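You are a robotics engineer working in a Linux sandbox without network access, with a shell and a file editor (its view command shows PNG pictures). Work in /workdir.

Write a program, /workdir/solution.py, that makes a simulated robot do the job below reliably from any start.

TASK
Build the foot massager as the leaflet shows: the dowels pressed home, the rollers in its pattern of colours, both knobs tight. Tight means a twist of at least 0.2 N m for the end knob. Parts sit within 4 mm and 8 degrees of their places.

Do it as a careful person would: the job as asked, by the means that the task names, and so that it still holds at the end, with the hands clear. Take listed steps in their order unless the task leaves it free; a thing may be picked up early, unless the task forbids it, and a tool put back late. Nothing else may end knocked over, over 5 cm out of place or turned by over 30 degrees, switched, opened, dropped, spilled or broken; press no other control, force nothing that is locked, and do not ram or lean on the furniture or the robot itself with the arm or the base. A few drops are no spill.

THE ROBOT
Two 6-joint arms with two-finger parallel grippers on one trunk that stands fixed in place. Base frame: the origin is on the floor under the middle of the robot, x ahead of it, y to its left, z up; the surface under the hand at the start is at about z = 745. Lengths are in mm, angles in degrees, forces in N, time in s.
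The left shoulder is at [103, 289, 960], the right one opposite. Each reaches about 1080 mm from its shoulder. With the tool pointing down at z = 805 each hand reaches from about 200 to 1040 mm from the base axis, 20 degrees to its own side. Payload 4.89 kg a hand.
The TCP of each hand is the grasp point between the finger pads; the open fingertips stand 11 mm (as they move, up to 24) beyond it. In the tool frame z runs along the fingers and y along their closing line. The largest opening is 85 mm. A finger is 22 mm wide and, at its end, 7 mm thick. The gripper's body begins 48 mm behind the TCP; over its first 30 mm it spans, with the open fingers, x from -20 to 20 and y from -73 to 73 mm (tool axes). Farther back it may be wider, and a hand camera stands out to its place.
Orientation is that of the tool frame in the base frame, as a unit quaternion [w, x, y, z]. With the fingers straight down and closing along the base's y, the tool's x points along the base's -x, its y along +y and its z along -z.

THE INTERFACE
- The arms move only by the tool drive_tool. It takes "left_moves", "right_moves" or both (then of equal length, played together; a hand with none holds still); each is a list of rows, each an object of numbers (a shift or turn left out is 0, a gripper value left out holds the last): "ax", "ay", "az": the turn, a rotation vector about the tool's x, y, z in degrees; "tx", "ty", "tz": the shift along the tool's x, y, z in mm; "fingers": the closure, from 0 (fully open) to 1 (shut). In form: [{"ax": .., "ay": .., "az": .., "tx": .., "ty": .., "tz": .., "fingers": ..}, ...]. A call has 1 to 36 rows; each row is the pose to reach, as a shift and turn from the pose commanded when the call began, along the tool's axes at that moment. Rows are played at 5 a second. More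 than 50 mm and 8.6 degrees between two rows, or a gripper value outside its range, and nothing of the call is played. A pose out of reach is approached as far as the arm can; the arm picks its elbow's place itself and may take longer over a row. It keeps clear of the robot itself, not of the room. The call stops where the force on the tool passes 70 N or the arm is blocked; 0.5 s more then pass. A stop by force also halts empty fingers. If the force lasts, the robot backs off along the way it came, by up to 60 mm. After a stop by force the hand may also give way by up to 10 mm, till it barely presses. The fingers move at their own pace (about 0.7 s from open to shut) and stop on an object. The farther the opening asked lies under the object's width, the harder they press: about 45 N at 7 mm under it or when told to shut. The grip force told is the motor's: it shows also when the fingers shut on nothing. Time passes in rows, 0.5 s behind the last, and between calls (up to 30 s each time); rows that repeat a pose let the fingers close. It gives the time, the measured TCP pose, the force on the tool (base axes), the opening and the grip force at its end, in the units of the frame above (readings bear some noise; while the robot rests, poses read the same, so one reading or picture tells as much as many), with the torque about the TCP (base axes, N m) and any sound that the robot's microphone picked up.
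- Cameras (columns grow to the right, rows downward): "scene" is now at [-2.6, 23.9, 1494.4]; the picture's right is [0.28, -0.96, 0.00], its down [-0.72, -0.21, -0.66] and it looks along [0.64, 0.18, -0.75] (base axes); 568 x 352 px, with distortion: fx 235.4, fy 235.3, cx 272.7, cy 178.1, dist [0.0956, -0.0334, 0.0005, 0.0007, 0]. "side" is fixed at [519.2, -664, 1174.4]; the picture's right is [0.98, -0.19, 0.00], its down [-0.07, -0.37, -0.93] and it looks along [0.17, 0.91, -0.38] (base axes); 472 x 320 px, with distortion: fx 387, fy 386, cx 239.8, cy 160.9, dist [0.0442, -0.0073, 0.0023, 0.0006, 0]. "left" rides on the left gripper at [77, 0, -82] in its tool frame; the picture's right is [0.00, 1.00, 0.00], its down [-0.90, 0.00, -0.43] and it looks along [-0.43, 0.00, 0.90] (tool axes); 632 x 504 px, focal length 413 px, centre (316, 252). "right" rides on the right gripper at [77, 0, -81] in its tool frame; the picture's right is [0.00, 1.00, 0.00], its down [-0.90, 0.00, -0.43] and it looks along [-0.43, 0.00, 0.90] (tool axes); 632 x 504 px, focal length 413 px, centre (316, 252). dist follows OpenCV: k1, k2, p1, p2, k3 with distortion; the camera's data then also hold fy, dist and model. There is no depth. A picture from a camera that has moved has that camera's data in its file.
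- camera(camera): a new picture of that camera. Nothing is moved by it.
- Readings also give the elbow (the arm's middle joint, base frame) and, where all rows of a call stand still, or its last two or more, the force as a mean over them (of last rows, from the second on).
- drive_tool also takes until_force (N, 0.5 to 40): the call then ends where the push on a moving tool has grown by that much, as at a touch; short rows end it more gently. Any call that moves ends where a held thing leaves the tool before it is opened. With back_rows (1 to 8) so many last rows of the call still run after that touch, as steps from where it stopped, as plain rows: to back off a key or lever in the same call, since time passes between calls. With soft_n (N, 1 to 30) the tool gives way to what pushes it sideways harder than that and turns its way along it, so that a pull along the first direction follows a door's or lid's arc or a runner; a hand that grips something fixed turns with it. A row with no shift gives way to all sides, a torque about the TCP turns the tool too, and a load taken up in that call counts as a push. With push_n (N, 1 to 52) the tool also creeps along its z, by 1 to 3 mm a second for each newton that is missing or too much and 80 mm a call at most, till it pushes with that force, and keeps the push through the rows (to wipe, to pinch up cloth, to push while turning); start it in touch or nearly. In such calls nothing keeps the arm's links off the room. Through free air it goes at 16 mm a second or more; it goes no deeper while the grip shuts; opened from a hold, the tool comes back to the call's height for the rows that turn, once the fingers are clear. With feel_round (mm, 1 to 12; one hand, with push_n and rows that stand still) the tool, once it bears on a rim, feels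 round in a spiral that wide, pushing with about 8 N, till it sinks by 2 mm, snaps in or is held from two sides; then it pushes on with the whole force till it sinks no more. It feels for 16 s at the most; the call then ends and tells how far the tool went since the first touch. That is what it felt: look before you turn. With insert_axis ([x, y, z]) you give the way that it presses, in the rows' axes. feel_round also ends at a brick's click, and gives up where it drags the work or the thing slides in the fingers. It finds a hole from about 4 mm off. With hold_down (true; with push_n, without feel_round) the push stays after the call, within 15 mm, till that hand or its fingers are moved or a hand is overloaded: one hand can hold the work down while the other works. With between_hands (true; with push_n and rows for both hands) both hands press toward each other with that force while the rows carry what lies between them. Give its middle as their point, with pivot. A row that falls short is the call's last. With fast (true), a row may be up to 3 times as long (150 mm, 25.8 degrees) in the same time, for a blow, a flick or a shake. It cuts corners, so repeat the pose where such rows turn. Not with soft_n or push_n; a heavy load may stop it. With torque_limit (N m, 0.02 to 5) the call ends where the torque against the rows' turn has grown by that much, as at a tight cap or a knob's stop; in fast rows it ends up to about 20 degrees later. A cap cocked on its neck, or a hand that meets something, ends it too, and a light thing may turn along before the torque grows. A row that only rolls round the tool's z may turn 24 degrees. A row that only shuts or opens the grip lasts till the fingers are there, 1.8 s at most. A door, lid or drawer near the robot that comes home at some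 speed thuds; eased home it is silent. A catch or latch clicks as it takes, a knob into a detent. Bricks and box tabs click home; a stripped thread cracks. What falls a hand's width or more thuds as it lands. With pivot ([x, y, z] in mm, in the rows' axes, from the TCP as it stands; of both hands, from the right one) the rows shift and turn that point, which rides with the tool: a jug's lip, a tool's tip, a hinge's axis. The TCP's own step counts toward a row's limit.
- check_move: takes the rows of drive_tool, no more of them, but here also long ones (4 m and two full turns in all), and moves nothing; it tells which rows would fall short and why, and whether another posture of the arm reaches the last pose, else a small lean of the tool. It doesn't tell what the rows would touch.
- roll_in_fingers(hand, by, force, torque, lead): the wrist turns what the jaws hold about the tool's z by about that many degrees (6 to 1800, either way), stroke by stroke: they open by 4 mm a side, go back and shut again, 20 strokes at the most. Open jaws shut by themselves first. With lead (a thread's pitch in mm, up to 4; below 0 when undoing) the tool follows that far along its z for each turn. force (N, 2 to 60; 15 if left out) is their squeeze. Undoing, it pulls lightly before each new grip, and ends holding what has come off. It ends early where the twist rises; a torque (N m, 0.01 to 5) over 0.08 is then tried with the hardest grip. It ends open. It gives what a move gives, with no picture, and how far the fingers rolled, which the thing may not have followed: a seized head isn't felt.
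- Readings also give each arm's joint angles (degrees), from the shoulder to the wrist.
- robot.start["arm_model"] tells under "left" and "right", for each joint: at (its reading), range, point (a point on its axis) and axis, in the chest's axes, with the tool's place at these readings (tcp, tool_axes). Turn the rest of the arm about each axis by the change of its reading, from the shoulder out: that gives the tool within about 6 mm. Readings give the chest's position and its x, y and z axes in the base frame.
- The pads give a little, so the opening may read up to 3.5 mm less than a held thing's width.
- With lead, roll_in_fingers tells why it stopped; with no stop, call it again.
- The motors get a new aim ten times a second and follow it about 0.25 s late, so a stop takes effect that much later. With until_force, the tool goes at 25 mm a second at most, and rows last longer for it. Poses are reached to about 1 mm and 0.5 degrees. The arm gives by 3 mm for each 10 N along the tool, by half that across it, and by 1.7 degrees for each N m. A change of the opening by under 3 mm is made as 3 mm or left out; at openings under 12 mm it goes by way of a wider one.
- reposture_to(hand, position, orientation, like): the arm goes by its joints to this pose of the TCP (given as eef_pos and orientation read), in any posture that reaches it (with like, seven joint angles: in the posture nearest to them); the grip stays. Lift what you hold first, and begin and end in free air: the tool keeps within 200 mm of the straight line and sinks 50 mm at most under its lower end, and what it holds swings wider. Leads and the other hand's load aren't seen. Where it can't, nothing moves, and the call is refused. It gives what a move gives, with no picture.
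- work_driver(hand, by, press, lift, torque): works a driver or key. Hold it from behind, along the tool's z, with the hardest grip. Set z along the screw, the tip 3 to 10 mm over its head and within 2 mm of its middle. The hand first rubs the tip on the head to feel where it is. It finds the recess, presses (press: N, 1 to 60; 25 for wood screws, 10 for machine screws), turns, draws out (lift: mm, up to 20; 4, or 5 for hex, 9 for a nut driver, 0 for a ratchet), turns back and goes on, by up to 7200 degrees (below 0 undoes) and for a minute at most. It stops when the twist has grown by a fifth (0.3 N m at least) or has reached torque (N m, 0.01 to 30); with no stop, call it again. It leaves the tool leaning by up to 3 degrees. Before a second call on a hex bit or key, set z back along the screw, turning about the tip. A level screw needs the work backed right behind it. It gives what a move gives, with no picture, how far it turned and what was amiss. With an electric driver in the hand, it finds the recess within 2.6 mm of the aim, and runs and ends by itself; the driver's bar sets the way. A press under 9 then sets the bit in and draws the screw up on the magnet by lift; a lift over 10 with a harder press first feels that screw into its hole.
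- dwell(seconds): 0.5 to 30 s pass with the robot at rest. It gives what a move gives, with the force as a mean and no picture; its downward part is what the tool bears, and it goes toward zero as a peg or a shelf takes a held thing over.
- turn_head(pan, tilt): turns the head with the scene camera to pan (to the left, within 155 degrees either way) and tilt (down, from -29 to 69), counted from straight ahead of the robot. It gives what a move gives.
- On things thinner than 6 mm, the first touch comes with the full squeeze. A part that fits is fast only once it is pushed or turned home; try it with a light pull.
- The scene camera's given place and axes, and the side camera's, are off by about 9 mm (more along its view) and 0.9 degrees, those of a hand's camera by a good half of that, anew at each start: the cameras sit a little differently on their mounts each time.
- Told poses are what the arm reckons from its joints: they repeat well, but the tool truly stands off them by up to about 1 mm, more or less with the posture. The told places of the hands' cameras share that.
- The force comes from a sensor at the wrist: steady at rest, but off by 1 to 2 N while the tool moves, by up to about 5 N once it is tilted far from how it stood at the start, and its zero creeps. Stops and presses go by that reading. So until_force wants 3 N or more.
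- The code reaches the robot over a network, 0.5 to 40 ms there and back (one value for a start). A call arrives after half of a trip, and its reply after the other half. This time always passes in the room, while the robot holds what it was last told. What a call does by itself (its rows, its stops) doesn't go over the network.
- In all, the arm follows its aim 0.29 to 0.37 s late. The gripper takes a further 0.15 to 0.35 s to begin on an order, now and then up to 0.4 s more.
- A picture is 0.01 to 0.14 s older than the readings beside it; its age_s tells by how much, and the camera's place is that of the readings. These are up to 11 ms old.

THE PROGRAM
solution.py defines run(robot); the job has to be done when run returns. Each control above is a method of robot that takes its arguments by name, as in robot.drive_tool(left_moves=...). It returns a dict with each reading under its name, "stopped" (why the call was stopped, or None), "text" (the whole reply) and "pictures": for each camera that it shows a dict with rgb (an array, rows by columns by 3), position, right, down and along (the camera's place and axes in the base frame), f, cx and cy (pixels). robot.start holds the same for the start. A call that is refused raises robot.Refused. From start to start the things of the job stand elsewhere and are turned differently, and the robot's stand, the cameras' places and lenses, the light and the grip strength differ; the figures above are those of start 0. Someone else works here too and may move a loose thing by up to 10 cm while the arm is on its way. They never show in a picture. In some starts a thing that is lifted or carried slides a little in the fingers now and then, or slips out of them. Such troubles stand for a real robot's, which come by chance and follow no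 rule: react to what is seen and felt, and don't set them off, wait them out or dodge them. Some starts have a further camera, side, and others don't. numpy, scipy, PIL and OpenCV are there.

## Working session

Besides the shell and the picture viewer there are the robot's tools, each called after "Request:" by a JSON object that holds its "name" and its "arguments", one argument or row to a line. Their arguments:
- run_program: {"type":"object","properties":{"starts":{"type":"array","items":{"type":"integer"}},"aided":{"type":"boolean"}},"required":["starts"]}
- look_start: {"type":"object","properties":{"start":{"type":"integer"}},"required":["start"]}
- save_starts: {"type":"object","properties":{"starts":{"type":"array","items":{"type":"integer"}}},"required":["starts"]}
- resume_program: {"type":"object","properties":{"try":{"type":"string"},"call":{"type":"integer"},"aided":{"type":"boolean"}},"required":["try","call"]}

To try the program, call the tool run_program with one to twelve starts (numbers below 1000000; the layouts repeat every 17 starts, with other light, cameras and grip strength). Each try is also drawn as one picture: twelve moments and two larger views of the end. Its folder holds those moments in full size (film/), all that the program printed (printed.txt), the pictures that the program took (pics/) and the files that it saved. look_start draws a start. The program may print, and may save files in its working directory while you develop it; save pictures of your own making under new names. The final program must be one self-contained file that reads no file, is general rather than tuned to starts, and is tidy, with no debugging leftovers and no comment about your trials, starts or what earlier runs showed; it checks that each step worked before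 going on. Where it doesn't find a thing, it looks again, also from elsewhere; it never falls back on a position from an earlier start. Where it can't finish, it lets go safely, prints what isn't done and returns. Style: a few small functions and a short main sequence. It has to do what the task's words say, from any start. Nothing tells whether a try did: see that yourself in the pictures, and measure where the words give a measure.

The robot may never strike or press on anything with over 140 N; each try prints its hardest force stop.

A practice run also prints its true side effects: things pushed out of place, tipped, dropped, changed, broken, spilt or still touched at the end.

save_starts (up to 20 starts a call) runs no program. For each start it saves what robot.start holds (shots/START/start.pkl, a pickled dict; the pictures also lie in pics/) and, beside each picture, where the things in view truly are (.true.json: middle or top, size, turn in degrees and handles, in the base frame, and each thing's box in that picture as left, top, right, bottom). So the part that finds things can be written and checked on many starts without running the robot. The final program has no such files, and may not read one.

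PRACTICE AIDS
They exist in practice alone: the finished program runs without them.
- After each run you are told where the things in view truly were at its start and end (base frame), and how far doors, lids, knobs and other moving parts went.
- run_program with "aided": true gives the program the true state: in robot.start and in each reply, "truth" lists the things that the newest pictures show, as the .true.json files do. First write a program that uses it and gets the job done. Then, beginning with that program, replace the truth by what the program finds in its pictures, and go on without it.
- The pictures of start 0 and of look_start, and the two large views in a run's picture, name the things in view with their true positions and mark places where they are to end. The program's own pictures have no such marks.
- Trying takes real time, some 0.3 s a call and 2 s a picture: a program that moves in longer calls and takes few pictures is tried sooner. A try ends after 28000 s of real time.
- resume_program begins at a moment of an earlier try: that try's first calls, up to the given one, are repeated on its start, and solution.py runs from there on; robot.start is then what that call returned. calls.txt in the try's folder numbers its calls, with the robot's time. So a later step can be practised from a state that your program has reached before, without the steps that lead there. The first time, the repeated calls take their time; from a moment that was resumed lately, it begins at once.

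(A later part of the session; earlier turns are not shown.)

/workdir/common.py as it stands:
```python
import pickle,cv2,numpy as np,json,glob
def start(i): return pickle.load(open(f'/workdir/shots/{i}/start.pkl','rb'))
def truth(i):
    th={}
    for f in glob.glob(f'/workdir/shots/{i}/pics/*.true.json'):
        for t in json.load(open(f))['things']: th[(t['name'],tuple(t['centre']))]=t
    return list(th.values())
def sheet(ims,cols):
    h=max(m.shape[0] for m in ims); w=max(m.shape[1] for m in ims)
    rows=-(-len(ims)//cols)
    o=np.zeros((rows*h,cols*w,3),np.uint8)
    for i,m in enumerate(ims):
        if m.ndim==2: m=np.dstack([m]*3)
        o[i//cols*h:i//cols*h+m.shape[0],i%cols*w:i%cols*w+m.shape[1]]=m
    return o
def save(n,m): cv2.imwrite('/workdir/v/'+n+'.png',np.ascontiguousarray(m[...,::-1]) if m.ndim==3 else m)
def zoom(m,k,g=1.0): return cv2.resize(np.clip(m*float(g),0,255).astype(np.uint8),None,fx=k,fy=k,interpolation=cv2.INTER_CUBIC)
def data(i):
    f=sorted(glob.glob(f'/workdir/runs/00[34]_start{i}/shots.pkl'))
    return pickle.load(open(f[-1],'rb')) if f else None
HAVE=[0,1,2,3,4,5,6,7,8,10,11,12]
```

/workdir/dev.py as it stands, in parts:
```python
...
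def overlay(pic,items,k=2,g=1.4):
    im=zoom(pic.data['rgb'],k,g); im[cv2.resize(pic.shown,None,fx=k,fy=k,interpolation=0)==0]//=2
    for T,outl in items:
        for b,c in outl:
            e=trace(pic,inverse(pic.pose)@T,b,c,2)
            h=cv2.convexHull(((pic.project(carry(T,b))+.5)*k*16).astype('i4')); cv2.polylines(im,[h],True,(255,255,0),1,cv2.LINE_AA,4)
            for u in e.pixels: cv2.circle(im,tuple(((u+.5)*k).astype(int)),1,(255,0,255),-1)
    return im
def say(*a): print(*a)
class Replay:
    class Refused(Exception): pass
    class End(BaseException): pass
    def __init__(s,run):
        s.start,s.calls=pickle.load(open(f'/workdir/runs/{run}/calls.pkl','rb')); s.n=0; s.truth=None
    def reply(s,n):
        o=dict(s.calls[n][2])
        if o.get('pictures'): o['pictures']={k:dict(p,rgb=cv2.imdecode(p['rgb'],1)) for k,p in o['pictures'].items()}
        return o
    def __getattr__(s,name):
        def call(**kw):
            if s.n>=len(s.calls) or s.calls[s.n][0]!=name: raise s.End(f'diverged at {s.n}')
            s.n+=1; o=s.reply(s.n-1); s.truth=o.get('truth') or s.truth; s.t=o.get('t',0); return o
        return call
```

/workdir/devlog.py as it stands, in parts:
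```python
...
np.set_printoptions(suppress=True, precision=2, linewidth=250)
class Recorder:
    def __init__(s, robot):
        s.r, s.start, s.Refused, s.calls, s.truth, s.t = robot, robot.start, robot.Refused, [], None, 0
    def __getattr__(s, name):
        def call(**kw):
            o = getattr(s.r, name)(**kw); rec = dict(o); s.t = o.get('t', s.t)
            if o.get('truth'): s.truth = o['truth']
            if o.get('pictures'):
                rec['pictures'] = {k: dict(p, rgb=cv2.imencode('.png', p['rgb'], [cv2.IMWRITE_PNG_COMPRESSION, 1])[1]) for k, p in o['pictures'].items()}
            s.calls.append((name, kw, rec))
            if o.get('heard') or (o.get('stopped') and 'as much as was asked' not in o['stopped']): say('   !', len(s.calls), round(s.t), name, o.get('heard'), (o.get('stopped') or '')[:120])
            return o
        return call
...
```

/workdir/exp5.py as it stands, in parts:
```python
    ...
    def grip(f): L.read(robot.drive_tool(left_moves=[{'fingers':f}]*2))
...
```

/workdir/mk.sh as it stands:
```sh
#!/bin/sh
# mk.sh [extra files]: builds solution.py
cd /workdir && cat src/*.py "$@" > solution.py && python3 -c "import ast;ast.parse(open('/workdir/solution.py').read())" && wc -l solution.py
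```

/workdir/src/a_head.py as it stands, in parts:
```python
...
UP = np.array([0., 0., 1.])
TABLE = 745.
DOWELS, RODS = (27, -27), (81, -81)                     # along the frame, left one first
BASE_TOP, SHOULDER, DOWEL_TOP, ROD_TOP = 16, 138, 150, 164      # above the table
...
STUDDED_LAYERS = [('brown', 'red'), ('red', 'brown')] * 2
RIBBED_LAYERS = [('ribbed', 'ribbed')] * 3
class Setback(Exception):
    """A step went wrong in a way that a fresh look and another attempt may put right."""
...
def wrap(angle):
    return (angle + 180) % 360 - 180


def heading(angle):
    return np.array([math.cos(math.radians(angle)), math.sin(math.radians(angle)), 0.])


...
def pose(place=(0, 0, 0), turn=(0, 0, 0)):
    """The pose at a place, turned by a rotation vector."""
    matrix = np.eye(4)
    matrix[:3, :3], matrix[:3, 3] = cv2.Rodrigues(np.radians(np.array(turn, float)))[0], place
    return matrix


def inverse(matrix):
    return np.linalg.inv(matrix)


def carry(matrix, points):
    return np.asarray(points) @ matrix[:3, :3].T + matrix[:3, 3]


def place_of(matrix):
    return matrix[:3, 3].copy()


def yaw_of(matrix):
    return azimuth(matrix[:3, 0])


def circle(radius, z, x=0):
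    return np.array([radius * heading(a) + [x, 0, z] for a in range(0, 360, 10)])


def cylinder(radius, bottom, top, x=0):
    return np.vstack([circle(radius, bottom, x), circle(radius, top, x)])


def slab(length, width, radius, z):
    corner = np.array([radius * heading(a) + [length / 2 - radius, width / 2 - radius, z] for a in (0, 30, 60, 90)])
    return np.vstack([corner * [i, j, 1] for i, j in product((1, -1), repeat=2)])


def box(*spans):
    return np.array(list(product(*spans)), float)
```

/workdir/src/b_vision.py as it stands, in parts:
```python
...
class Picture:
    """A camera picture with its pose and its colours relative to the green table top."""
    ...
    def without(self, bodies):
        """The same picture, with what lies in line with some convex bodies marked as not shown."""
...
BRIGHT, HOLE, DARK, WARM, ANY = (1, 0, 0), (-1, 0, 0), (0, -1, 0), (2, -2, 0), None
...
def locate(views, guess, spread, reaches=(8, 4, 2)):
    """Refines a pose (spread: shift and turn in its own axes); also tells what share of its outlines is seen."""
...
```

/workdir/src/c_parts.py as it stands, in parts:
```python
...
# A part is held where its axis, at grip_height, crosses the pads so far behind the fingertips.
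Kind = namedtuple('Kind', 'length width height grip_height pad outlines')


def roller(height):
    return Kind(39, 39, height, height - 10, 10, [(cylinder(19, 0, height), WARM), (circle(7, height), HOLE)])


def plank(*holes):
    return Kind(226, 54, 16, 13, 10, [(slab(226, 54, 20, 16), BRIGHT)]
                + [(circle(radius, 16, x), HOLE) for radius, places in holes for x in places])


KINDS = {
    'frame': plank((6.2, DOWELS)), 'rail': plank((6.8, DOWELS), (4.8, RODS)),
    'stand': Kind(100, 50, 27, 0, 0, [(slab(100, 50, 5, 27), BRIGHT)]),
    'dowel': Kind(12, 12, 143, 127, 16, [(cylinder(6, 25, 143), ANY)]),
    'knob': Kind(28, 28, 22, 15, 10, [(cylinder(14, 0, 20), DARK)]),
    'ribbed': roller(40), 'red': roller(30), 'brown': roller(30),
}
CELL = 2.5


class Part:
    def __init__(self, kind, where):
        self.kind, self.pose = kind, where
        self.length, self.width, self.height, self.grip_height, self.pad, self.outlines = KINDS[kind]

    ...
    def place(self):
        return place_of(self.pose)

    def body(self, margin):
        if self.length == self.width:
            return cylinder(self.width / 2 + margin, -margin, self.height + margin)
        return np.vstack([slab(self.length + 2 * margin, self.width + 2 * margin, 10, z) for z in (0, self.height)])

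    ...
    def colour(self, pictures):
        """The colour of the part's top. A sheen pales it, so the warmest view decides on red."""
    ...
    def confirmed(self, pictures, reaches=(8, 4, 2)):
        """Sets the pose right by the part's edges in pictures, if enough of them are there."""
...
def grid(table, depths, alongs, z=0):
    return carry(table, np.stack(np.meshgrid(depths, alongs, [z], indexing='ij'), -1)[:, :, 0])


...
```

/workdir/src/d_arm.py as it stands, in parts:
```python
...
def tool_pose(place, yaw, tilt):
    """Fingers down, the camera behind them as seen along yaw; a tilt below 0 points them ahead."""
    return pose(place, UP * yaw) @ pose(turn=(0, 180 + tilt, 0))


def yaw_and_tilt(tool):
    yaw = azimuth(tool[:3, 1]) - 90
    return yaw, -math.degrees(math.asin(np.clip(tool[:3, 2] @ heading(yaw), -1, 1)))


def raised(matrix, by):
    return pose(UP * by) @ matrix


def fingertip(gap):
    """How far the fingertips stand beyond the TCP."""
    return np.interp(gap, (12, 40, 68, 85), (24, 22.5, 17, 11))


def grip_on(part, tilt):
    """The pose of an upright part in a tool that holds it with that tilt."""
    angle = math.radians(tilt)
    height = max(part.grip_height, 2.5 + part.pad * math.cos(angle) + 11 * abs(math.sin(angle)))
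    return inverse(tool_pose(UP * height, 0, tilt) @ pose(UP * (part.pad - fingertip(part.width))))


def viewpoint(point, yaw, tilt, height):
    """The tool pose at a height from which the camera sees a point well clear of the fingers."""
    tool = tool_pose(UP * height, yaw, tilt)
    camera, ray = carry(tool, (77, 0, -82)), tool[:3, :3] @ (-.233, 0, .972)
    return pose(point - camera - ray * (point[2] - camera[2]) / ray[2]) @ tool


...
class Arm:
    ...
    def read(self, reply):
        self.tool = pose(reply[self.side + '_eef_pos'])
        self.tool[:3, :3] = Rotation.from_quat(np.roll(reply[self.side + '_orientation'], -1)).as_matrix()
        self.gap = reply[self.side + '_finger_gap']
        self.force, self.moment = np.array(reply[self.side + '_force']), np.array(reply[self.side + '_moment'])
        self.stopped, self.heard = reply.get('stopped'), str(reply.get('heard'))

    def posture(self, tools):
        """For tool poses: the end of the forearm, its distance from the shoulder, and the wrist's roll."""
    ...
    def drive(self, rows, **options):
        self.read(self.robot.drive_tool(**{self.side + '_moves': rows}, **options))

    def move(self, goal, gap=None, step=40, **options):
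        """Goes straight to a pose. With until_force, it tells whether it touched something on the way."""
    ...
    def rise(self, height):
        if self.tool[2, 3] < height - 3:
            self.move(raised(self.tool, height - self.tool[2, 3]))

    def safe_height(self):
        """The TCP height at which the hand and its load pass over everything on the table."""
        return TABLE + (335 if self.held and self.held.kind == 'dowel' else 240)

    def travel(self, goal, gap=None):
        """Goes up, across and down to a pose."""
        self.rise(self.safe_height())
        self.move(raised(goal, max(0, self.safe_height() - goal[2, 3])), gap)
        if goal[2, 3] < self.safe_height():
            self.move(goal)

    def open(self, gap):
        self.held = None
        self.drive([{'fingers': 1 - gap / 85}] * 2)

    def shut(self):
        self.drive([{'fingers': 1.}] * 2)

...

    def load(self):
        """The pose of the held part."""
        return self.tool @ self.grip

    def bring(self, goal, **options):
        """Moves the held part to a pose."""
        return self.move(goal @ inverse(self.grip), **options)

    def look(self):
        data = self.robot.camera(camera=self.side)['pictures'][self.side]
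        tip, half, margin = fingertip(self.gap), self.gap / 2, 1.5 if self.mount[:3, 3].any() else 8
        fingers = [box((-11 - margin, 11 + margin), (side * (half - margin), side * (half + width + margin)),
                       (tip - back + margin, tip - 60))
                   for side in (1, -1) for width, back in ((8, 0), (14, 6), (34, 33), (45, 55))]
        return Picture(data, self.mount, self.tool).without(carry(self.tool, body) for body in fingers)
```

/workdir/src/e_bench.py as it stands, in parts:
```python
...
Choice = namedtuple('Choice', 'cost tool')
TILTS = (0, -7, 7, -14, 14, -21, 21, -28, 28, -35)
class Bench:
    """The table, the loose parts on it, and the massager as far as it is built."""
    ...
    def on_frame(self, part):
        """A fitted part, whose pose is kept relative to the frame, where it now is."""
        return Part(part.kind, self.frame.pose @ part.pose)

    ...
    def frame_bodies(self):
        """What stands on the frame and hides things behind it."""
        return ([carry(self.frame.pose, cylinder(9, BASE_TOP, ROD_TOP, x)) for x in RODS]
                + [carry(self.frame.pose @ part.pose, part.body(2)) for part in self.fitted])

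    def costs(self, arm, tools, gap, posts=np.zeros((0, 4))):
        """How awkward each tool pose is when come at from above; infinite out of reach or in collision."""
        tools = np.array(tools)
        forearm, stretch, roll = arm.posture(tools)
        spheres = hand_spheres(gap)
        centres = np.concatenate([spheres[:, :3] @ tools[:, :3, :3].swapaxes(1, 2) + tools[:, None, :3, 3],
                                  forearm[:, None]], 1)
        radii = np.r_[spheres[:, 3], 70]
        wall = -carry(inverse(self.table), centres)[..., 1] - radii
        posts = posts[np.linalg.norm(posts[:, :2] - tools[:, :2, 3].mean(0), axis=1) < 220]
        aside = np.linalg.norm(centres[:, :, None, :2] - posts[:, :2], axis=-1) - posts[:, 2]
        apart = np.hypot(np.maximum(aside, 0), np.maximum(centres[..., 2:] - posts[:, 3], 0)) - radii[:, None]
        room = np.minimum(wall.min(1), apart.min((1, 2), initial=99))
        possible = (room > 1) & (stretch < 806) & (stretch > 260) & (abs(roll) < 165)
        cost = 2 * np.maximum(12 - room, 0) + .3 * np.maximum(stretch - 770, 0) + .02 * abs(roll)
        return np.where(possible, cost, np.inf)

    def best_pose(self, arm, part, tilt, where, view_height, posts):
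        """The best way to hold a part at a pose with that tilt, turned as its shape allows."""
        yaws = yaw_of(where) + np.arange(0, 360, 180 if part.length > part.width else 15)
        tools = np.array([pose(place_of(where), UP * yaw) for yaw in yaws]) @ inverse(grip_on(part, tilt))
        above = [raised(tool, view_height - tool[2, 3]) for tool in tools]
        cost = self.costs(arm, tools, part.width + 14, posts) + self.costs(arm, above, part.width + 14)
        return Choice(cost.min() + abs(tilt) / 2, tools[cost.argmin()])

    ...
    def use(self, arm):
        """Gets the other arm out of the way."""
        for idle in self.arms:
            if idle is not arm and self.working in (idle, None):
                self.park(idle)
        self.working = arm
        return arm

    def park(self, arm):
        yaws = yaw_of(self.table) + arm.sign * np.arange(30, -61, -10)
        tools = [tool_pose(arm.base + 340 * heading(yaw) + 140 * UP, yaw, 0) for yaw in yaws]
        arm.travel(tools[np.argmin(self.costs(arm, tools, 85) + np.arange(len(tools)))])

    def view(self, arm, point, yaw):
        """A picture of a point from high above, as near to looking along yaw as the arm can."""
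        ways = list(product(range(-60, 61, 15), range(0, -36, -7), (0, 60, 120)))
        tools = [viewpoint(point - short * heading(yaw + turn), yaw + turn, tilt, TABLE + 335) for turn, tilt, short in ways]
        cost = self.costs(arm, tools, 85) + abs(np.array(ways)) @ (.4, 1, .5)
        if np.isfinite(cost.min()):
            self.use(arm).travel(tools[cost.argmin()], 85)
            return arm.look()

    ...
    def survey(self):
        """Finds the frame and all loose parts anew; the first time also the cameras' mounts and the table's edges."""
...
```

```bash
cd /workdir && python3 - <<'E'
s=open('src/d_arm.py').read()
old=s[s.index("    def load(self):"):]
new='''    def load(self):
        """The pose of the held part."""
        return self.tool @ self.grip

    def bring(self, goal, **options):
        """Moves the held part to a pose."""
        return self.move(goal @ inverse(self.grip), **options)

    def line_up(self, goal):
        """Brings the held part to a pose, then corrects what the arm missed."""
        for _ in range(4):
            self.bring(goal)
            ends = np.outer((-.5, .5), (self.held.length - self.held.width, 0, 0))
            if abs(carry(self.load(), ends) - carry(goal, ends))[:, :2].max() < .35:
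                break

    def look(self):
        data = self.robot.camera(camera=self.side)['pictures'][self.side]
        tip, half, margin = fingertip(self.gap), self.gap / 2, 1.5 if self.mount[:3, 3].any() else 8
        fingers = [box((-11 - margin, 11 + margin), (side * (half - margin), side * (half + width + margin)),
                       (tip - back + margin, tip - 60))
                   for side in (1, -1) for width, back in ((8, 0), (14, 6), (34, 33), (45, 55))]
        picture = Picture(data, self.mount, self.tool).without(carry(self.tool, body) for body in fingers)
        if self.held:
            self.measure_grip(picture)
            return picture.without([carry(self.load(), self.held.body(2))])
        return picture

    def measure_grip(self, picture):
        """Finds how the held part sits in the fingers, where it may have slid or tipped."""
        middle = pose(UP * self.held.grip_height)
        outlines = [(body - middle[:3, 3], ANY) for body in self.held.in_hand]
        found, share = locate([(picture, outlines)], self.load() @ middle, (3, .5, 2, .3, 2, .3), (24, 12, 6, 3))
        say('  grip', self.held.kind, round(share, 2), show(inverse(self.load() @ middle) @ found))  # DEV
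        if share > .4:
            self.grip = inverse(self.tool) @ found @ inverse(middle)


'''
s=s.replace(old,new)
open('src/d_arm.py','w').write(s)

s=open('src/c_parts.py').read()
s=s.replace("grip_height pad outlines')","grip_height pad outlines in_hand')")
old=s[s.index("def roller(height):"):s.index("CELL = 2.5")]
new='''def roller(height):
    outlines = [(cylinder(19, 0, height), WARM), (circle(7, height), HOLE)]
    return Kind(39, 39, height, height - 10, 10, outlines, [body for body, _ in outlines])


def plank(*holes):
    outlines = [(slab(226, 54, 20, 16), BRIGHT)] + [(circle(radius, 16, x), HOLE) for radius, places in holes for x in places]
    return Kind(226, 54, 16, 13, 10, outlines, [body for body, _ in outlines])


KINDS = {
    'frame': plank((6.2, DOWELS)), 'rail': plank((6.8, DOWELS), (4.8, RODS)),
    'stand': Kind(100, 50, 27, 0, 0, [(slab(100, 50, 5, 27), BRIGHT)], []),
    'dowel': Kind(12, 12, 143, 127, 16, [(cylinder(6, 25, 143), ANY)], [cylinder(6, 0, 143)]),
    'knob': Kind(28, 28, 22, 15, 10, [(cylinder(14, 0, 20), DARK)], [cylinder(14, 0, 20)]),
    'ribbed': roller(40), 'red': roller(30), 'brown': roller(30),
}
'''
s=s.replace(old,new).replace("self.pad, self.outlines = KINDS[kind]","self.pad, self.outlines, self.in_hand = KINDS[kind]")
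open('src/c_parts.py','w').write(s)

s=open('src/e_bench.py').read()
s=s.replace('''    def costs(self, arm''','''    def stack_top(self, x):
        """How high a peg is covered."""
        return max([BASE_TOP] + [part.place[2] + part.height for part in self.fitted
                                 if part.kind != 'dowel' and abs(part.place[0] - x) < part.length / 2])

    def measure_frame(self, pictures):
        """Sets the frame's pose right by its base and by the bare ends of its pegs, if they are seen there."""
        pegs = [(6, part.place[0], DOWEL_TOP) for part in self.fitted if part.kind == 'dowel']
        pegs += [(6, x, SHOULDER) for x in RODS] + [(4, x, ROD_TOP) for x in RODS]
        above = [(cylinder(radius, max(self.stack_top(x), SHOULDER * (top == ROD_TOP)), top, x), ANY)
                 for radius, x, top in pegs if self.stack_top(x) < top - 5]
        above += [(carry(part.pose, part.outlines[0][0]), BRIGHT) for part in self.fitted if part.kind == 'rail']
        views = [(picture.without(self.frame_bodies()), self.frame.outlines) for picture in pictures]
        views += [(picture, above) for picture in pictures]
        guess = pose([*self.frame.place[:2], TABLE], UP * yaw_of(self.frame.pose))
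        found, share = locate(views, guess, (5, 5, 1, 0, 0, 3), (12, 6, 3, 2))
        say('  frame', round(share, 2), show(inverse(guess) @ found), 'truth', true_frame(found))  # DEV
        if share > .45:
            self.frame.pose = found
        return share > .45

    def costs(self, arm''')
s=s.replace("self.use(arm).travel(tools[cost.argmin()], 85)","self.use(arm).travel(tools[cost.argmin()], None if arm.held else 85)")
open('src/e_bench.py','w').write(s)
E
cat > src/f_job.py <<'E'


# ---------------------------------------------------------------- the job

STEPS = ([Part('dowel', pose((x, 0, DOWEL_TOP - 143))) for x in DOWELS]
         + [Part(kind, pose((x, 0, BASE_TOP + 30 * n))) for n, layer in enumerate(STUDDED_LAYERS) for kind, x in zip(layer, DOWELS)]
         + [Part(kind, pose((x, 0, BASE_TOP + 40 * n))) for n, layer in enumerate(RIBBED_LAYERS) for kind, x in zip(layer, RODS)]
         + [Part('rail', pose(UP * SHOULDER))] + [Part('knob', pose((x, 0, SHOULDER + 16))) for x in RODS])

# The heights of a part's underside where it first meets the frame, and where it is surely on its way.
ENTRY = {'dowel': (BASE_TOP, BASE_TOP - 2.5), 'red': (DOWEL_TOP, DOWEL_TOP - 10), 'brown': (DOWEL_TOP, DOWEL_TOP - 10),
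         'ribbed': (ROD_TOP, SHOULDER - 10), 'rail': (ROD_TOP, SHOULDER + 4), 'knob': (ROD_TOP, ROD_TOP + 4)}
NUDGES = [(0, 0, 0), (0, 0, 0), (1.2, 0, 0), (-1.2, 0, 0), (0, 1.2, 0), (0, -1.2, 0)]


def best_take(bench, arm, part, tilt):
    return bench.best_pose(arm, part, tilt, part.pose, TABLE + 240, bench.posts(ignoring=part))


def best_put(bench, arm, step, tilt):
    """The best way to hold a part on the frame, as far down its peg as the hand has room."""
    if step.kind == 'knob' and tilt:
        return Choice(np.inf, None)
    goal, posts = bench.on_frame(step), bench.posts()
    heights = np.arange(0, max(ENTRY[step.kind][1] - step.place[2] - 8, 1), 10)
    ways = [(bench.best_pose(arm, goal, tilt, raised(goal.pose, height), TABLE + 240, posts), height) for height in heights]
    return min((Choice(way.cost + height / 3, way.tool) for way, height in ways), key=cost_of)


def cost_of(choice):
    return choice[0]


def pick(bench, arm, part, tool):
    """Takes a loose part, after a close look at it."""
    say(' pick', part.kind, part.place, arm.side, np.round(yaw_and_tilt(tool)))  # DEV
    bench.use(arm).travel(raised(tool, 90), part.width + 16)
    before, picture = part.place, arm.look()
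    ok = part.confirmed([picture], (16, 8, 4, 2))  # DEV
    say('  seen', round(part.share, 2), part.place - before, part.colour([picture]))  # DEV
    if not ok:
        raise Setback(f'a {part.kind} part was no longer in its place')
    yaw, tilt = yaw_and_tilt(tool)
    if part.length > part.width:
        yaw += wrap(2 * (yaw_of(part.pose) - yaw)) / 2
    upright = pose(part.place, UP * yaw)
    if arm.move(upright @ inverse(grip_on(part, tilt)), until_force=6):
        raise Setback(f'the fingers met something on the way to a {part.kind} part')
    arm.shut()
    say('  gap', arm.gap, show(inverse(grip_on(part, tilt)) @ inverse(arm.tool) @ upright))  # DEV
    if abs(arm.gap - part.width) > 3:
        raise Setback(f'the fingers missed a {part.kind} part')
    bench.parts.remove(part)
    arm.held, arm.grip = part, inverse(arm.tool) @ upright
    arm.grip[1, 3] = grip_on(part, tilt)[1, 3]
    part.pose, arm.tilt = upright, tilt
    arm.move(raised(arm.tool, 30), step=15)
    arm.rise(arm.safe_height())


def put_down(bench, arm, tool):
    """Stands the held part on the table."""
    part = arm.held
    arm.travel(raised(tool, 40))
    arm.move(raised(tool, -6), step=10, until_force=4)
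    part.pose = pose([*place_of(arm.load())[:2], part.place[2]], UP * yaw_of(arm.load()))
    arm.open(part.width + 14)
    bench.parts.append(part)
    arm.rise(arm.safe_height())


def free_spots(bench, part):
    spots = grid(bench.table, np.arange(70, 380, 50), np.arange(bench.middle - 400, min(bench.middle + 400, -120), 50))
    spots, posts = spots.reshape(-1, 3), bench.posts(ignoring=part)
    room = (np.linalg.norm(spots[:, None, :2] - posts[:, :2], axis=2) - posts[:, 2]).min(1)
    return [Part(part.kind, pose(spot, UP * yaw_of(part.pose))) for spot in spots[room > part.length / 2 + 25]]


def fetch(bench, step):
    """Gets a part for a step into a hand that can fit it, if need be by way of a free spot on the table."""
    parts = [part for part in bench.parts if part.kind == step.kind]
    if not parts:
        raise Setback(f'no {step.kind} part was found')
    holds = list(product(bench.arms, TILTS))
    puts = {hold: best_put(bench, hold[0], step, hold[1]).cost + 5 * (hold[0] is not bench.working) for hold in holds}
    takes = {(part, hold): best_take(bench, hold[0], part, hold[1]) for part in parts for hold in holds}
    away = {part: np.linalg.norm(part.place - bench.frame.place) / 25 for part in parts}
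    part, hold = min(takes, key=lambda way: takes[way].cost + puts[way[1]] + away[way[0]])
    say(' cost', np.round([takes[part, hold].cost, puts[hold]]))  # DEV
    if np.isfinite(takes[part, hold].cost + puts[hold]):
        pick(bench, hold[0], part, takes[part, hold].tool)
        return hold[0]
    (part, (arm, tilt)), (fitter, fitter_tilt) = min(takes, key=lambda way: takes[way].cost), min(puts, key=puts.get)
    spots = [(best_take(bench, arm, spot, tilt).cost + best_take(bench, fitter, spot, fitter_tilt).cost
              + np.linalg.norm(spot.place - part.place) / 50, spot) for spot in free_spots(bench, part)]
    cost, spot = min(spots, key=cost_of, default=(np.inf, None))
    say(' relay', cost, takes[part, (arm, tilt)].cost, puts[fitter, fitter_tilt])  # DEV
    if part.kind == 'dowel' or np.isinf(cost + takes[part, (arm, tilt)].cost + puts[fitter, fitter_tilt]):
        raise Setback(f'no {step.kind} part could be reached')
    pick(bench, arm, part, takes[part, (arm, tilt)].tool)
    put_down(bench, arm, best_take(bench, arm, spot, tilt).tool)
    pick(bench, fitter, part, best_take(bench, fitter, part, fitter_tilt).tool)
    return fitter


def aim(bench, arm, step, tool):
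    """Looks at the frame and the held part together; returns the pose at which to let the part go."""
    yaw, tilt = yaw_and_tilt(tool)
    goal = inverse(bench.frame.pose) @ tool @ grip_on(step, tilt)
    entry = carry(bench.frame.pose, [*step.place[:2], ENTRY[step.kind][0]])
    aside = [heading(yaw + turn) * 75 for turn in (90, -90)] if step.kind == 'rail' else [0, 20 * heading(yaw)]
    views = [viewpoint(entry + shift, yaw, tilt, TABLE + 240) for shift in aside]
    arm.travel(views[bench.costs(arm, views, arm.gap).argmin()])
    if not bench.measure_frame([arm.look()]):
        raise Setback('the frame was no longer in its place')
    return bench.frame.pose @ goal


def set_on(bench, arm, step):
    """Lowers the held part into its hole or onto its pegs, feeling for the way in."""
    put = best_put(bench, bench.use(arm), step, arm.tilt)
    if np.isinf(put.cost):
        put_down(bench, arm, best_take(bench, arm, arm.held, arm.tilt).tool)
        raise Setback('the frame was out of reach')
    goal = aim(bench, arm, step, put.tool)
    entry, entered = (bench.frame.place[2] + height for height in ENTRY[step.kind])
    say(' put', np.round(yaw_and_tilt(put.tool)), 'at', place_of(goal))  # DEV
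    arm.travel(raised(goal, entry + 15 - goal[2, 3]) @ inverse(arm.grip))
    for nudge in NUDGES:
        nudged = goal @ pose(nudge)
        arm.line_up(raised(nudged, entry + 4 - goal[2, 3]))
        a = place_of(inverse(goal) @ arm.load())  # DEV
        touched = arm.bring(raised(nudged, -3), step=3 if step.kind in ('dowel', 'knob') else 5, until_force=5)
        say('  try', nudge, a, touched, show(inverse(goal) @ arm.load()), 'z', round(arm.load()[2, 3] - bench.frame.place[2], 1), arm.force)  # DEV
        if arm.load()[2, 3] < entered:
            break
        arm.move(raised(arm.tool, entry + 4 - arm.load()[2, 3]))
    else:
        raise Setback(f'a {step.kind} part would not go on')
    if step.kind == 'dowel':
        arm.move(raised(arm.tool, -16), step=1, until_force=18)
        say('  pushed', round(arm.load()[2, 3] - bench.frame.place[2], 1), arm.force, arm.heard)  # DEV
    if step.kind == 'knob':
        start_thread(arm)
    arm.open(step.width + 14)
    arm.rise(arm.safe_height())


def upright_hold(bench, step):
    """The arm that best reaches a fitted part from straight above, and its tool pose there."""
    ways = [(best_put(bench, arm, step, 0), arm) for arm in bench.arms]
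    way, arm = min(ways, key=lambda way: way[0].cost + 5 * (way[1] is not bench.working))
    if np.isinf(way.cost):
        raise Setback(f'the {step.kind} was out of reach')
    return bench.use(arm), way.tool


def is_on(bench, step):
    """Looks whether the part of a step is on the frame."""
    arm, part = bench.working, bench.on_frame(step)
    yaw, tilt = yaw_and_tilt(arm.tool)
    arm.travel(viewpoint(part.place + UP * part.height, yaw, tilt, TABLE + 240))
    picture = arm.look()
    bench.fitted.append(step)
    bench.measure_frame([picture])
    bench.fitted.remove(step)
    part = bench.on_frame(step)
    found, share = locate([(picture, [(body, ANY) for body, _ in part.outlines])], part.pose, (1, 1, 4, 1, 1, 0), (6, 3, 2))
    say('  on', round(share, 2), show(inverse(part.pose) @ found), part.colour([picture]))  # DEV
    return True


def press_home(bench, step):
    """Presses a dowel down with the shut fingertips."""
    arm, tool = upright_hold(bench, step)
    top = carry(bench.frame.pose, [*step.place[:2], DOWEL_TOP + fingertip(0)])
    tool = pose(top - place_of(tool)) @ tool
    arm.travel(raised(tool, 20), 0)
    arm.move(raised(tool, -5), step=3, until_force=5)
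    say('  touch', place_of(arm.tool) - top, arm.force)  # DEV
    for force in (20, 35, 50):
        arm.drive([{}] * 6, push_n=force)
        say('  press', force, place_of(arm.tool) - top, arm.force, arm.heard)  # DEV
    arm.move(raised(tool, 20))
    arm.move(raised(tool, -5), step=3, until_force=5)  # DEV
    say('  touch', place_of(arm.tool) - top, arm.force)  # DEV
    arm.rise(arm.safe_height())


def turn(arm, by, rate, **options):
    rows = math.ceil(abs(by) / rate)
    arm.drive([{'az': by * (n + 1) / rows} for n in range(rows)], **options)
    say('  turn', round(by), place_of(arm.tool), round(float(arm.posture(arm.tool)[2])), arm.force, arm.moment, arm.gap, bool(arm.stopped))  # DEV
    return bool(arm.stopped)


def start_thread(arm):
    turn(arm, 160 - arm.posture(arm.tool)[2], 15, push_n=4, torque_limit=.12)


def regrip(arm, place, roll):
    """Opens, rolls the wrist to an angle and grips the knob at a place again."""
    arm.open(40)
    turn(arm, roll - arm.posture(arm.tool)[2], 24)
    arm.move(tool_pose(place, yaw_and_tilt(arm.tool)[0], 0))
    arm.shut()


def tighten(bench, step):
    """Screws a knob down stroke by stroke. Pressing on it keeps the frame from turning along."""
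    arm, tool = upright_hold(bench, step)
    arm.travel(raised(tool, 30), 40)
    arm.move(raised(tool, 6), until_force=5)
    for _ in range(10):
        regrip(arm, [*tool[:2, 3], max(arm.tool[2, 3], tool[2, 3])], -160)
        if turn(arm, 320, 9, push_n=10, torque_limit=.15):
            break
    regrip(arm, [*tool[:2, 3], max(arm.tool[2, 3], tool[2, 3])], 0)
    arm.drive([{}] * 6, push_n=14)
    turn(arm, 40, 1.2, push_n=14, torque_limit=.33)
    arm.open(42)
    arm.rise(arm.safe_height())


def fit_part(bench, step):
    holding = [arm for arm in bench.arms if arm.held]
    set_on(bench, holding[0] if holding else fetch(bench, step), step)
    if not is_on(bench, step):
        raise Setback(f'a {step.kind} part did not stay in its place')
    if step.kind == 'dowel':
        press_home(bench, step)
    if step.kind == 'knob':
        tighten(bench, step)


def run(robot):
    bench = Bench(robot)
    bench.survey()
    for step in STEPS:
        say('STEP', step.kind, step.place, 'call', len(robot.calls), 't', robot.t)  # DEV
        fit_part(bench, step)
        bench.fitted.append(step)
    for arm in bench.arms:
        bench.park(arm)
E
python3 - <<'E'
s=open('/workdir/devlog.py').read()
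s=s.replace("class Recorder:","""def show(T): return np.r_[T[:3, 3], Rotation.from_matrix(T[:3, :3]).as_rotvec(degrees=True)].round(1)
def true_frame(T):
    for t in REC.truth or []:
        if 'frame' in t['name']: return np.r_[T[:2, 3] - t['centre'][:2], wrap(2 * (yaw_of(T) - t['yaw'])) / 2].round(1)
class Recorder:""")
open('/workdir/devlog.py','w').write(s)
s=open('/workdir/dev.py').read()
s=s.replace("class Replay:","""def show(T): return np.r_[T[:3, 3], Rotation.from_matrix(T[:3, :3]).as_rotvec(degrees=True)].round(1)
def true_frame(T): return None
class Replay:""")
open('/workdir/dev.py','w').write(s)
E
./mk.sh devlog.py
cat > t9.py <<'E'
from dev import *
for k in (1,9,12,16):
    r=Replay(f'010_start{k}/'); b=Bench(r); b.survey(); print('start',k)
    for step in STEPS:
        t0=time.time()
        parts=[p for p in b.parts if p.kind==step.kind]; holds=list(product(b.arms,TILTS))
        puts={h:best_put(b,h[0],step,h[1]) for h in holds}
        takes={(p,h):best_take(b,h[0],p,h[1]) for p in parts for h in holds}
        away={p:np.linalg.norm(p.place-b.frame.place)/25 for p in parts}
        p,h=min(takes,key=lambda w:takes[w].cost+puts[w[1]].cost+away[w[0]])
        print(' ',step.kind,h[0].side,h[1],round(takes[p,h].cost),round(puts[h].cost) if np.isfinite(puts[h].cost) else 'inf','drop',puts[h].tool is not None and round((puts[h].tool@grip_on(step,h[1]))[2,3]-TABLE-step.place[2]),round(time.time()-t0,1),end=';') if np.isfinite(takes[p,h].cost) else print(step.kind,'NO',end=';')
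        b.parts.remove(p); b.fitted.append(step)
    print()
E
python3 t9.py
```

```text
1003 solution.py
start 1
  dowel right 0 0 0 drop 0 0.3;  dowel right 0 0 0 drop 0 0.1;  brown right 0 0 23 drop 70 0.5;  red right 0 1 24 drop 70 0.6;  red right 0 0 13 drop 40 0.4;  brown right 0 0 14 drop 40 0.4;  brown right -14 8 11 drop 10 0.3;  red right 0 0 4 drop 10 0.3;  red right 14 7 8 drop 0 0.2;  brown right 14 7 8 drop 0 0.2;  ribbed right 0 0 25 drop 70 0.6;  ribbed right 0 0 25 drop 70 0.6;  ribbed right -7 4 16 drop 30 0.4;  ribbed right -14 12 18 drop 30 0.4;  ribbed right 14 7 8 drop 0 0.2;  ribbed right -28 14 15 drop 0 0.1;  rail right 0 8 2 drop 0 0.0;  knob right 0 0 12 drop 0 0.3;  knob right 0 11 12 drop 0 0.3;
start 9
  dowel right 0 1 2 drop 0 0.3;  dowel right 0 0 0 drop 0 0.2;  brown left 0 0 25 drop 70 0.6;  red right 0 0 24 drop 70 0.6;  red left 0 0 15 drop 40 0.4;  brown right 0 0 14 drop 40 0.4;  brown left 0 0 5 drop 10 0.3;  red right 0 0 4 drop 10 0.3;  red left -7 6 5 drop 0 0.2;  brown right 0 0 1 drop 0 0.2;  ribbed left 0 0 27 drop 70 0.6;  ribbed right 0 3 25 drop 70 0.6;  ribbed left 0 0 13 drop 30 0.4;  ribbed right 0 0 12 drop 30 0.3;  ribbed left -21 14 13 drop 0 0.2;  ribbed left -28 16 17 drop 0 0.1;  rail left 0 3 3 drop 0 0.0;  knob left 0 0 12 drop 0 0.4;  knob left 0 0 12 drop 0 0.2;
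start 12
  dowel right -28 19 14 drop 0 0.5;  dowel right -35 18 21 drop 0 0.3;  brown left 0 0 24 drop 70 0.7;  red left 0 0 24 drop 70 0.6;  red right -7 5 18 drop 40 0.5;  brown right 0 3 17 drop 40 0.6;  brown right -7 9 8 drop 10 0.4;  red right 0 0 8 drop 10 0.3;  red left -28 16 16 drop 0 0.1;  brown left 21 14 12 drop 0 0.1;  ribbed left 0 0 26 drop 70 1.0;  ribbed left 0 0 25 drop 70 0.9;  ribbed left 0 0 13 drop 30 0.8;  ribbed left -35 18 22 drop 0 0.7;  ribbed left -21 13 12 drop 0 0.3;  ribbed right -28 22 16 drop 0 0.3;  rail left 14 20 9 drop 0 0.0;  knob left 0 0 12 drop 0 0.1;knob NO;
start 16
  dowel right 0 1 0 drop 0 0.2;  dowel right 0 0 0 drop 0 0.1;  brown right 0 0 23 drop 70 0.6;  red right 0 0 24 drop 70 0.8;  red left 0 0 15 drop 40 0.7;  brown right 0 0 14 drop 40 0.4;  brown right 0 0 3 drop 10 0.3;  red right 0 0 4 drop 10 0.5;  red left -14 11 9 drop 0 0.4;  brown right 0 0 1 drop 0 0.2;  ribbed right 0 0 25 drop 70 0.8;  ribbed left 0 1 26 drop 70 0.7;  ribbed right 0 0 11 drop 30 0.5;  ribbed left 0 0 12 drop 30 0.4;  ribbed right 0 0 1 drop 0 0.3;  ribbed left -7 4 5 drop 0 0.2;  rail left 0 3 3 drop 0 0.0;  knob right 0 6 12 drop 0 0.4;knob NO;
```

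Request:
{"name": "run_program", "arguments": {
  "starts": [0],
  "aided": true
}}

```text
start 0: the program ran to its end; ended at 68 s after 45 calls; force stops 0; side effects: fm dowel0 is still touched; picture: runs/011_start0/film.png
truly, at the start (base frame, mm): massager frame middle [680.0, 165.0, 827.0], turned -90.0 degrees; ribbed roller middle [554.0, 96.0, 765.0], turned -57.0 degrees; ribbed roller middle [883.0, 184.0, 765.0], turned -158.0 degrees; ribbed roller middle [618.0, -5.0, 765.0], turned -3.0 degrees; brown studded roller middle [608.0, 498.0, 760.0], turned -134.0 degrees; red studded roller middle [513.0, 244.0, 760.0], turned 142.0 degrees; brown studded roller middle [592.0, -176.0, 760.0], turned 179.0 degrees; red studded roller middle [895.0, -115.0, 760.0], turned 80.0 degrees; red studded roller middle [588.0, 334.0, 760.0], turned 95.0 degrees; brown studded roller middle [639.0, -114.0, 760.0], turned 4.0 degrees; red studded roller middle [552.0, -93.0, 760.0], turned -72.0 degrees; brown studded roller middle [788.0, 448.0, 760.0], turned -118.0 degrees; ribbed roller middle [675.0, 421.0, 765.0], turned -11.0 degrees; ribbed roller middle [705.0, -34.0, 765.0], turned -117.0 degrees; ribbed roller middle [751.0, 176.0, 765.0], turned -105.0 degrees; side rail middle [815.0, 245.0, 753.0], turned -90.0 degrees
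truly, at the end (base frame, mm): massager frame middle [680.0, 165.0, 827.0], turned -90.0 degrees; ribbed roller middle [554.0, 96.0, 765.0], turned -57.0 degrees; ribbed roller middle [883.0, 184.0, 765.0], turned -158.0 degrees; ribbed roller middle [618.0, -5.0, 765.0], turned -3.0 degrees; brown studded roller middle [608.0, 498.0, 760.0], turned -134.0 degrees; red studded roller middle [513.0, 244.0, 760.0], turned 142.0 degrees; brown studded roller middle [592.0, -176.0, 760.0], turned 179.0 degrees; red studded roller middle [895.0, -115.0, 760.0], turned 80.0 degrees; red studded roller middle [588.0, 334.0, 760.0], turned 95.0 degrees; brown studded roller middle [639.0, -114.0, 760.0], turned 4.0 degrees; red studded roller middle [552.0, -93.0, 760.0], turned -72.0 degrees; brown studded roller middle [788.0, 448.0, 760.0], turned -118.0 degrees; ribbed roller middle [675.0, 421.0, 765.0], turned -11.0 degrees; ribbed roller middle [705.0, -34.0, 765.0], turned -117.0 degrees; ribbed roller middle [751.0, 176.0, 765.0], turned -105.0 degrees; side rail middle [815.0, 245.0, 753.0], turned -90.0 degrees
CRASH
```

```bash
cd /workdir && cat runs/011_start0/log.txt | cut -c1-200; ls runs/011_start0 runs/011_start0/pics | head -40
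```

```text
STEP dowel [27.  0.  7.] call 26 t 33.5
 cost [4. 5.]
 pick dowel [810.01 -20.58 749.  ] right [32. -7.]
  seen 0.93 [-0.53 -0.5   0.  ] brown
  gap 11.9 [-0.6  0.7  0.   0.2  0.1 -0.1]
  grip dowel 0.97 [ 2.9  0.8 -0.6  0.   0.3 -0. ]
  frame 0.9 [ 0.3 -0.1 -0.4  0.   0.  -0. ] truth [-0.3  0.8 -0.1]
 put [45. -7.] at [679.69 192.77 751.55]
  try (0, 0, 0) [-0.33  0.45 12.92] True [ 0.7 -0.4  4.7 -0.  -0.2 -0.1] z 11.7 [ 0.2  0.  -0.5]
   ! 45 68 drive_tool snap 
Traceback (most recent call last):
  File "solution.py", line 1001, in run
    try: real_run(REC)
         ~~~~~~~~^^^^^
  File "solution.py", line 969, in run
    fit_part(bench, step)
    ~~~~~~~~^^^^^^^^^^^^^
  File "solution.py", line 955, in fit_part
    set_on(bench, holding[0] if holding else fetch(bench, step), step)
    ~~~~~~^^^^^^^^^^^^^^^^^^^^^^^^^^^^^^^^^^^^^^^^^^^^^^^^^^^^^^^^^^^^
  File "solution.py", line 869, in set_on
    arm.move(raised(arm.tool, -16), step=1, until_force=18)
    ~~~~~~~~^^^^^^^^^^^^^^^^^^^^^^^^^^^^^^^^^^^^^^^^^^^^^^^
  File "solution.py", line 522, in move
    raise Setback(f'the {self.side} arm did not get where it should: {self.stopped}')
<run_path>.Setback: the right arm did not get where it should: None

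runs/011_start0:
calls.pkl
calls.txt
film
film.png
log.txt
pics
printed.txt
solution.py

runs/011_start0/pics:
000_left.json
000_left.png
000_right.json
000_right.png
000_scene.json
000_scene.png
000_side.json
000_side.png
004_left.json
004_left.png
006_left.json
006_left.png
008_left.json
008_left.png
011_left.json
011_left.png
013_left.json
013_left.png
015_left.json
015_left.png
019_right.json
019_right.png
022_right.json
022_right.png
024_right.json
024_right.png
026_right.json
026_right.png
029_right.json
```

```bash
cd /workdir && cat > rp.py <<'E'
# replay helper: python3 -i / import; runs the current src against a recorded run, keeping pictures
from dev import *
def calls(run,a=0,b=None):
    r=Replay(run)
    for n,(name,kw,o) in list(enumerate(r.calls,1))[a-1 if a else 0:b]:
        side='left' if 'left_moves' in kw else 'right' if 'right_moves' in kw else None
        if not side: print(n,name,kw); continue
        rows=kw[side+'_moves']; opt={k:v for k,v in kw.items() if 'moves' not in k}
        print(n,o['t'],side[0],len(rows),{k:round(v,1) for k,v in rows[-1].items() if abs(v)>.05},opt,o[side+'_eef_pos'],o[side+'_force'],o[side+'_moment'],o[side+'_finger_gap'],(o['stopped'] or '')[:70],o.get('heard') or '')
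if __name__=='__main__': calls(sys.argv[1],*map(int,sys.argv[2:]))
E
python3 rp.py 011_start0 28
cat > t10.py <<'E'
from dev import *
import dev
r=Replay('011_start0'); ims=[]
b=Bench(r); b.survey()
old=Arm.look
def look(s):
    p=old(s); it=[(b.frame.pose,b.frame.outlines+[(cylinder(6,16,138,x),ANY) for x in RODS]+[(cylinder(4,138,164,x),ANY) for x in RODS])]
    if s.held: it.append((s.load(),[(q,ANY) for q in s.held.in_hand]))
    q=copy(p); q.shown=np.ones_like(p.shown); ims.append(overlay(q,it+[(x.pose,x.outlines) for x in b.parts if x.kind=='dowel'],k=2)[:,250:1050]); return p
Arm.look=look
try: fit_part(b,STEPS[0])
except BaseException as e: print(repr(e))
print(b.arms[1].mount[:3,3],show(b.arms[1].mount),show(b.arms[0].mount))
save('a',sheet(ims,2))
E
python3 t10.py
```

```text
28 40.1 r 2 {'tx': 2.3, 'ty': 0.6, 'tz': 10.7, 'ax': 0.1, 'az': -0.2} {} [809.4, -21.4, 974.5] [0.0, 0.2, 0.5] [-0.03, -0.01, 0.02] 28.4  
29 camera {'camera': 'right'}
30 44.7 r 4 {'tx': 11.7, 'tz': 89.8, 'ax': 0.1, 'az': -0.2} {'until_force': 6} [809.1, -21.5, 883.8] [-0.2, -0.1, 0.5] [-0.01, -0.02, 0.03] 28.4  
31 46.4 r 2 {'fingers': 1.0} {} [809.1, -21.5, 883.9] [-0.5, -0.1, 1.1] [0.0, -0.02, 0.02] 11.9  
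32 47.7 r 3 {'tx': -3.7, 'ty': -0.1, 'tz': -29.8} {} [809.5, -21.4, 913.9] [0.3, 0.0, 0.3] [-0.01, 0.05, 0.0] 11.9  
33 49.6 r 6 {'tx': -20.5, 'ty': -0.7, 'tz': -164.8} {} [808.4, -21.9, 1080.0] [-0.3, 0.0, -0.1] [-0.02, -0.04, 0.0] 11.9  
34 51.9 r 8 {'tx': 18.5, 'ty': 244.6, 'tz': -3.7, 'ax': -1.9, 'ay': -0.1, 'az': -12.7} {} [662.5, 175.3, 1080.2] [0.3, 0.1, 0.1] [-0.03, 0.05, 0.01] 11.9  
35 53.4 r 4 {'tx': 12.1, 'ty': -0.1, 'tz': 94.4, 'ax': 0.1, 'ay': 0.3, 'az': 0.1} {} [662.1, 175.2, 984.5] [-0.1, 0.1, 0.6] [-0.03, -0.01, 0.03] 11.9  
36 camera {'camera': 'right'}
37 55.0 r 4 {'tx': -11.6, 'ty': -0.5, 'tz': -94.8} {} [662.4, 175.4, 1080.3] [0.1, -0.2, 0.7] [0.0, 0.02, 0.0] 11.9  
38 56.1 r 2 {'tx': -20.8, 'ty': -0.2, 'tz': 2.9, 'ax': 0.4, 'ay': -0.3, 'az': -0.1} {} [677.7, 189.6, 1079.5] [-0.1, -0.4, 0.4] [0.03, -0.02, 0.02] 11.9  
39 58.0 r 6 {'tx': 21.3, 'ty': 2.5, 'tz': 167.1, 'ax': -0.4, 'ay': -0.1, 'az': -0.1} {} [676.7, 190.6, 911.5] [0.1, 0.3, 0.3] [-0.06, 0.03, 0.0] 11.9  
40 59.1 r 2 {'tx': 1.3, 'ty': -0.8, 'tz': 11.3, 'ax': 0.2, 'ay': -0.1, 'az': -0.1} {} [677.6, 190.0, 900.1] [0.6, -0.3, 0.5] [0.02, 0.1, 0.03] 11.9  
41 60.2 r 2 {'tx': 0.1, 'ty': 0.2, 'ax': 0.2, 'ay': -0.1, 'az': -0.1} {} [677.5, 190.1, 900.2] [0.1, 0.0, 0.8] [-0.03, 0.03, 0.01] 11.9  
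42 61.4 r 2 {'tx': 0.1, 'ty': 0.1, 'tz': 0.1, 'ax': -0.1, 'ay': 0.4, 'az': 0.4} {} [677.3, 190.2, 900.1] [0.2, 0.3, 0.5] [-0.07, 0.04, 0.02] 11.9  
43 62.5 r 2 {'ty': -0.1, 'ax': -0.3, 'ay': -0.3, 'az': -0.1} {} [677.4, 190.0, 900.0] [0.0, 0.2, 0.7] [-0.04, 0.01, 0.0] 11.9  
44 64.2 r 7 {'tx': 2.0, 'ty': 0.1, 'tz': 15.8, 'ax': 0.2, 'ay': -0.1, 'az': -0.1} {'until_force': 5} [677.9, 190.1, 891.8] [0.2, 0.0, -0.5] [0.0, 0.0, 0.03] 11.6 stopped in row 6 (right hand): the force on the tool changed by as muc 
45 68.3 r 17 {'tx': 2.1, 'ty': 0.1, 'tz': 15.9} {'until_force': 18} [678.2, 190.2, 884.8] [0.1, -0.3, 14.1] [-0.22, 0.01, 0.02] 11.6  snap
 cost [4. 5.]
 pick dowel [810.01 -20.58 749.  ] right [32. -7.]
  seen 0.93 [-0.53 -0.5   0.  ] brown
  gap 11.9 [-0.6  0.7  0.   0.2  0.1 -0.1]
  grip dowel 0.97 [ 2.9  0.8 -0.6  0.   0.3 -0. ]
  frame 0.9 [ 0.3 -0.1 -0.4  0.   0.  -0. ] truth None
 put [45. -7.] at [679.69 192.77 751.55]
  try (0, 0, 0) [-0.33  0.45 12.92] True [ 0.7 -0.4  4.7 -0.  -0.2 -0.1] z 11.7 [ 0.2  0.  -0.5]
Setback('the right arm did not get where it should: None')
[ 5.62  3.49 -5.6 ] [ 5.6  3.5 -5.6 -0.3 -0.1 -0.2] [ 1.8 -0.1  1.6 -0.2  0.  -0.4]
```

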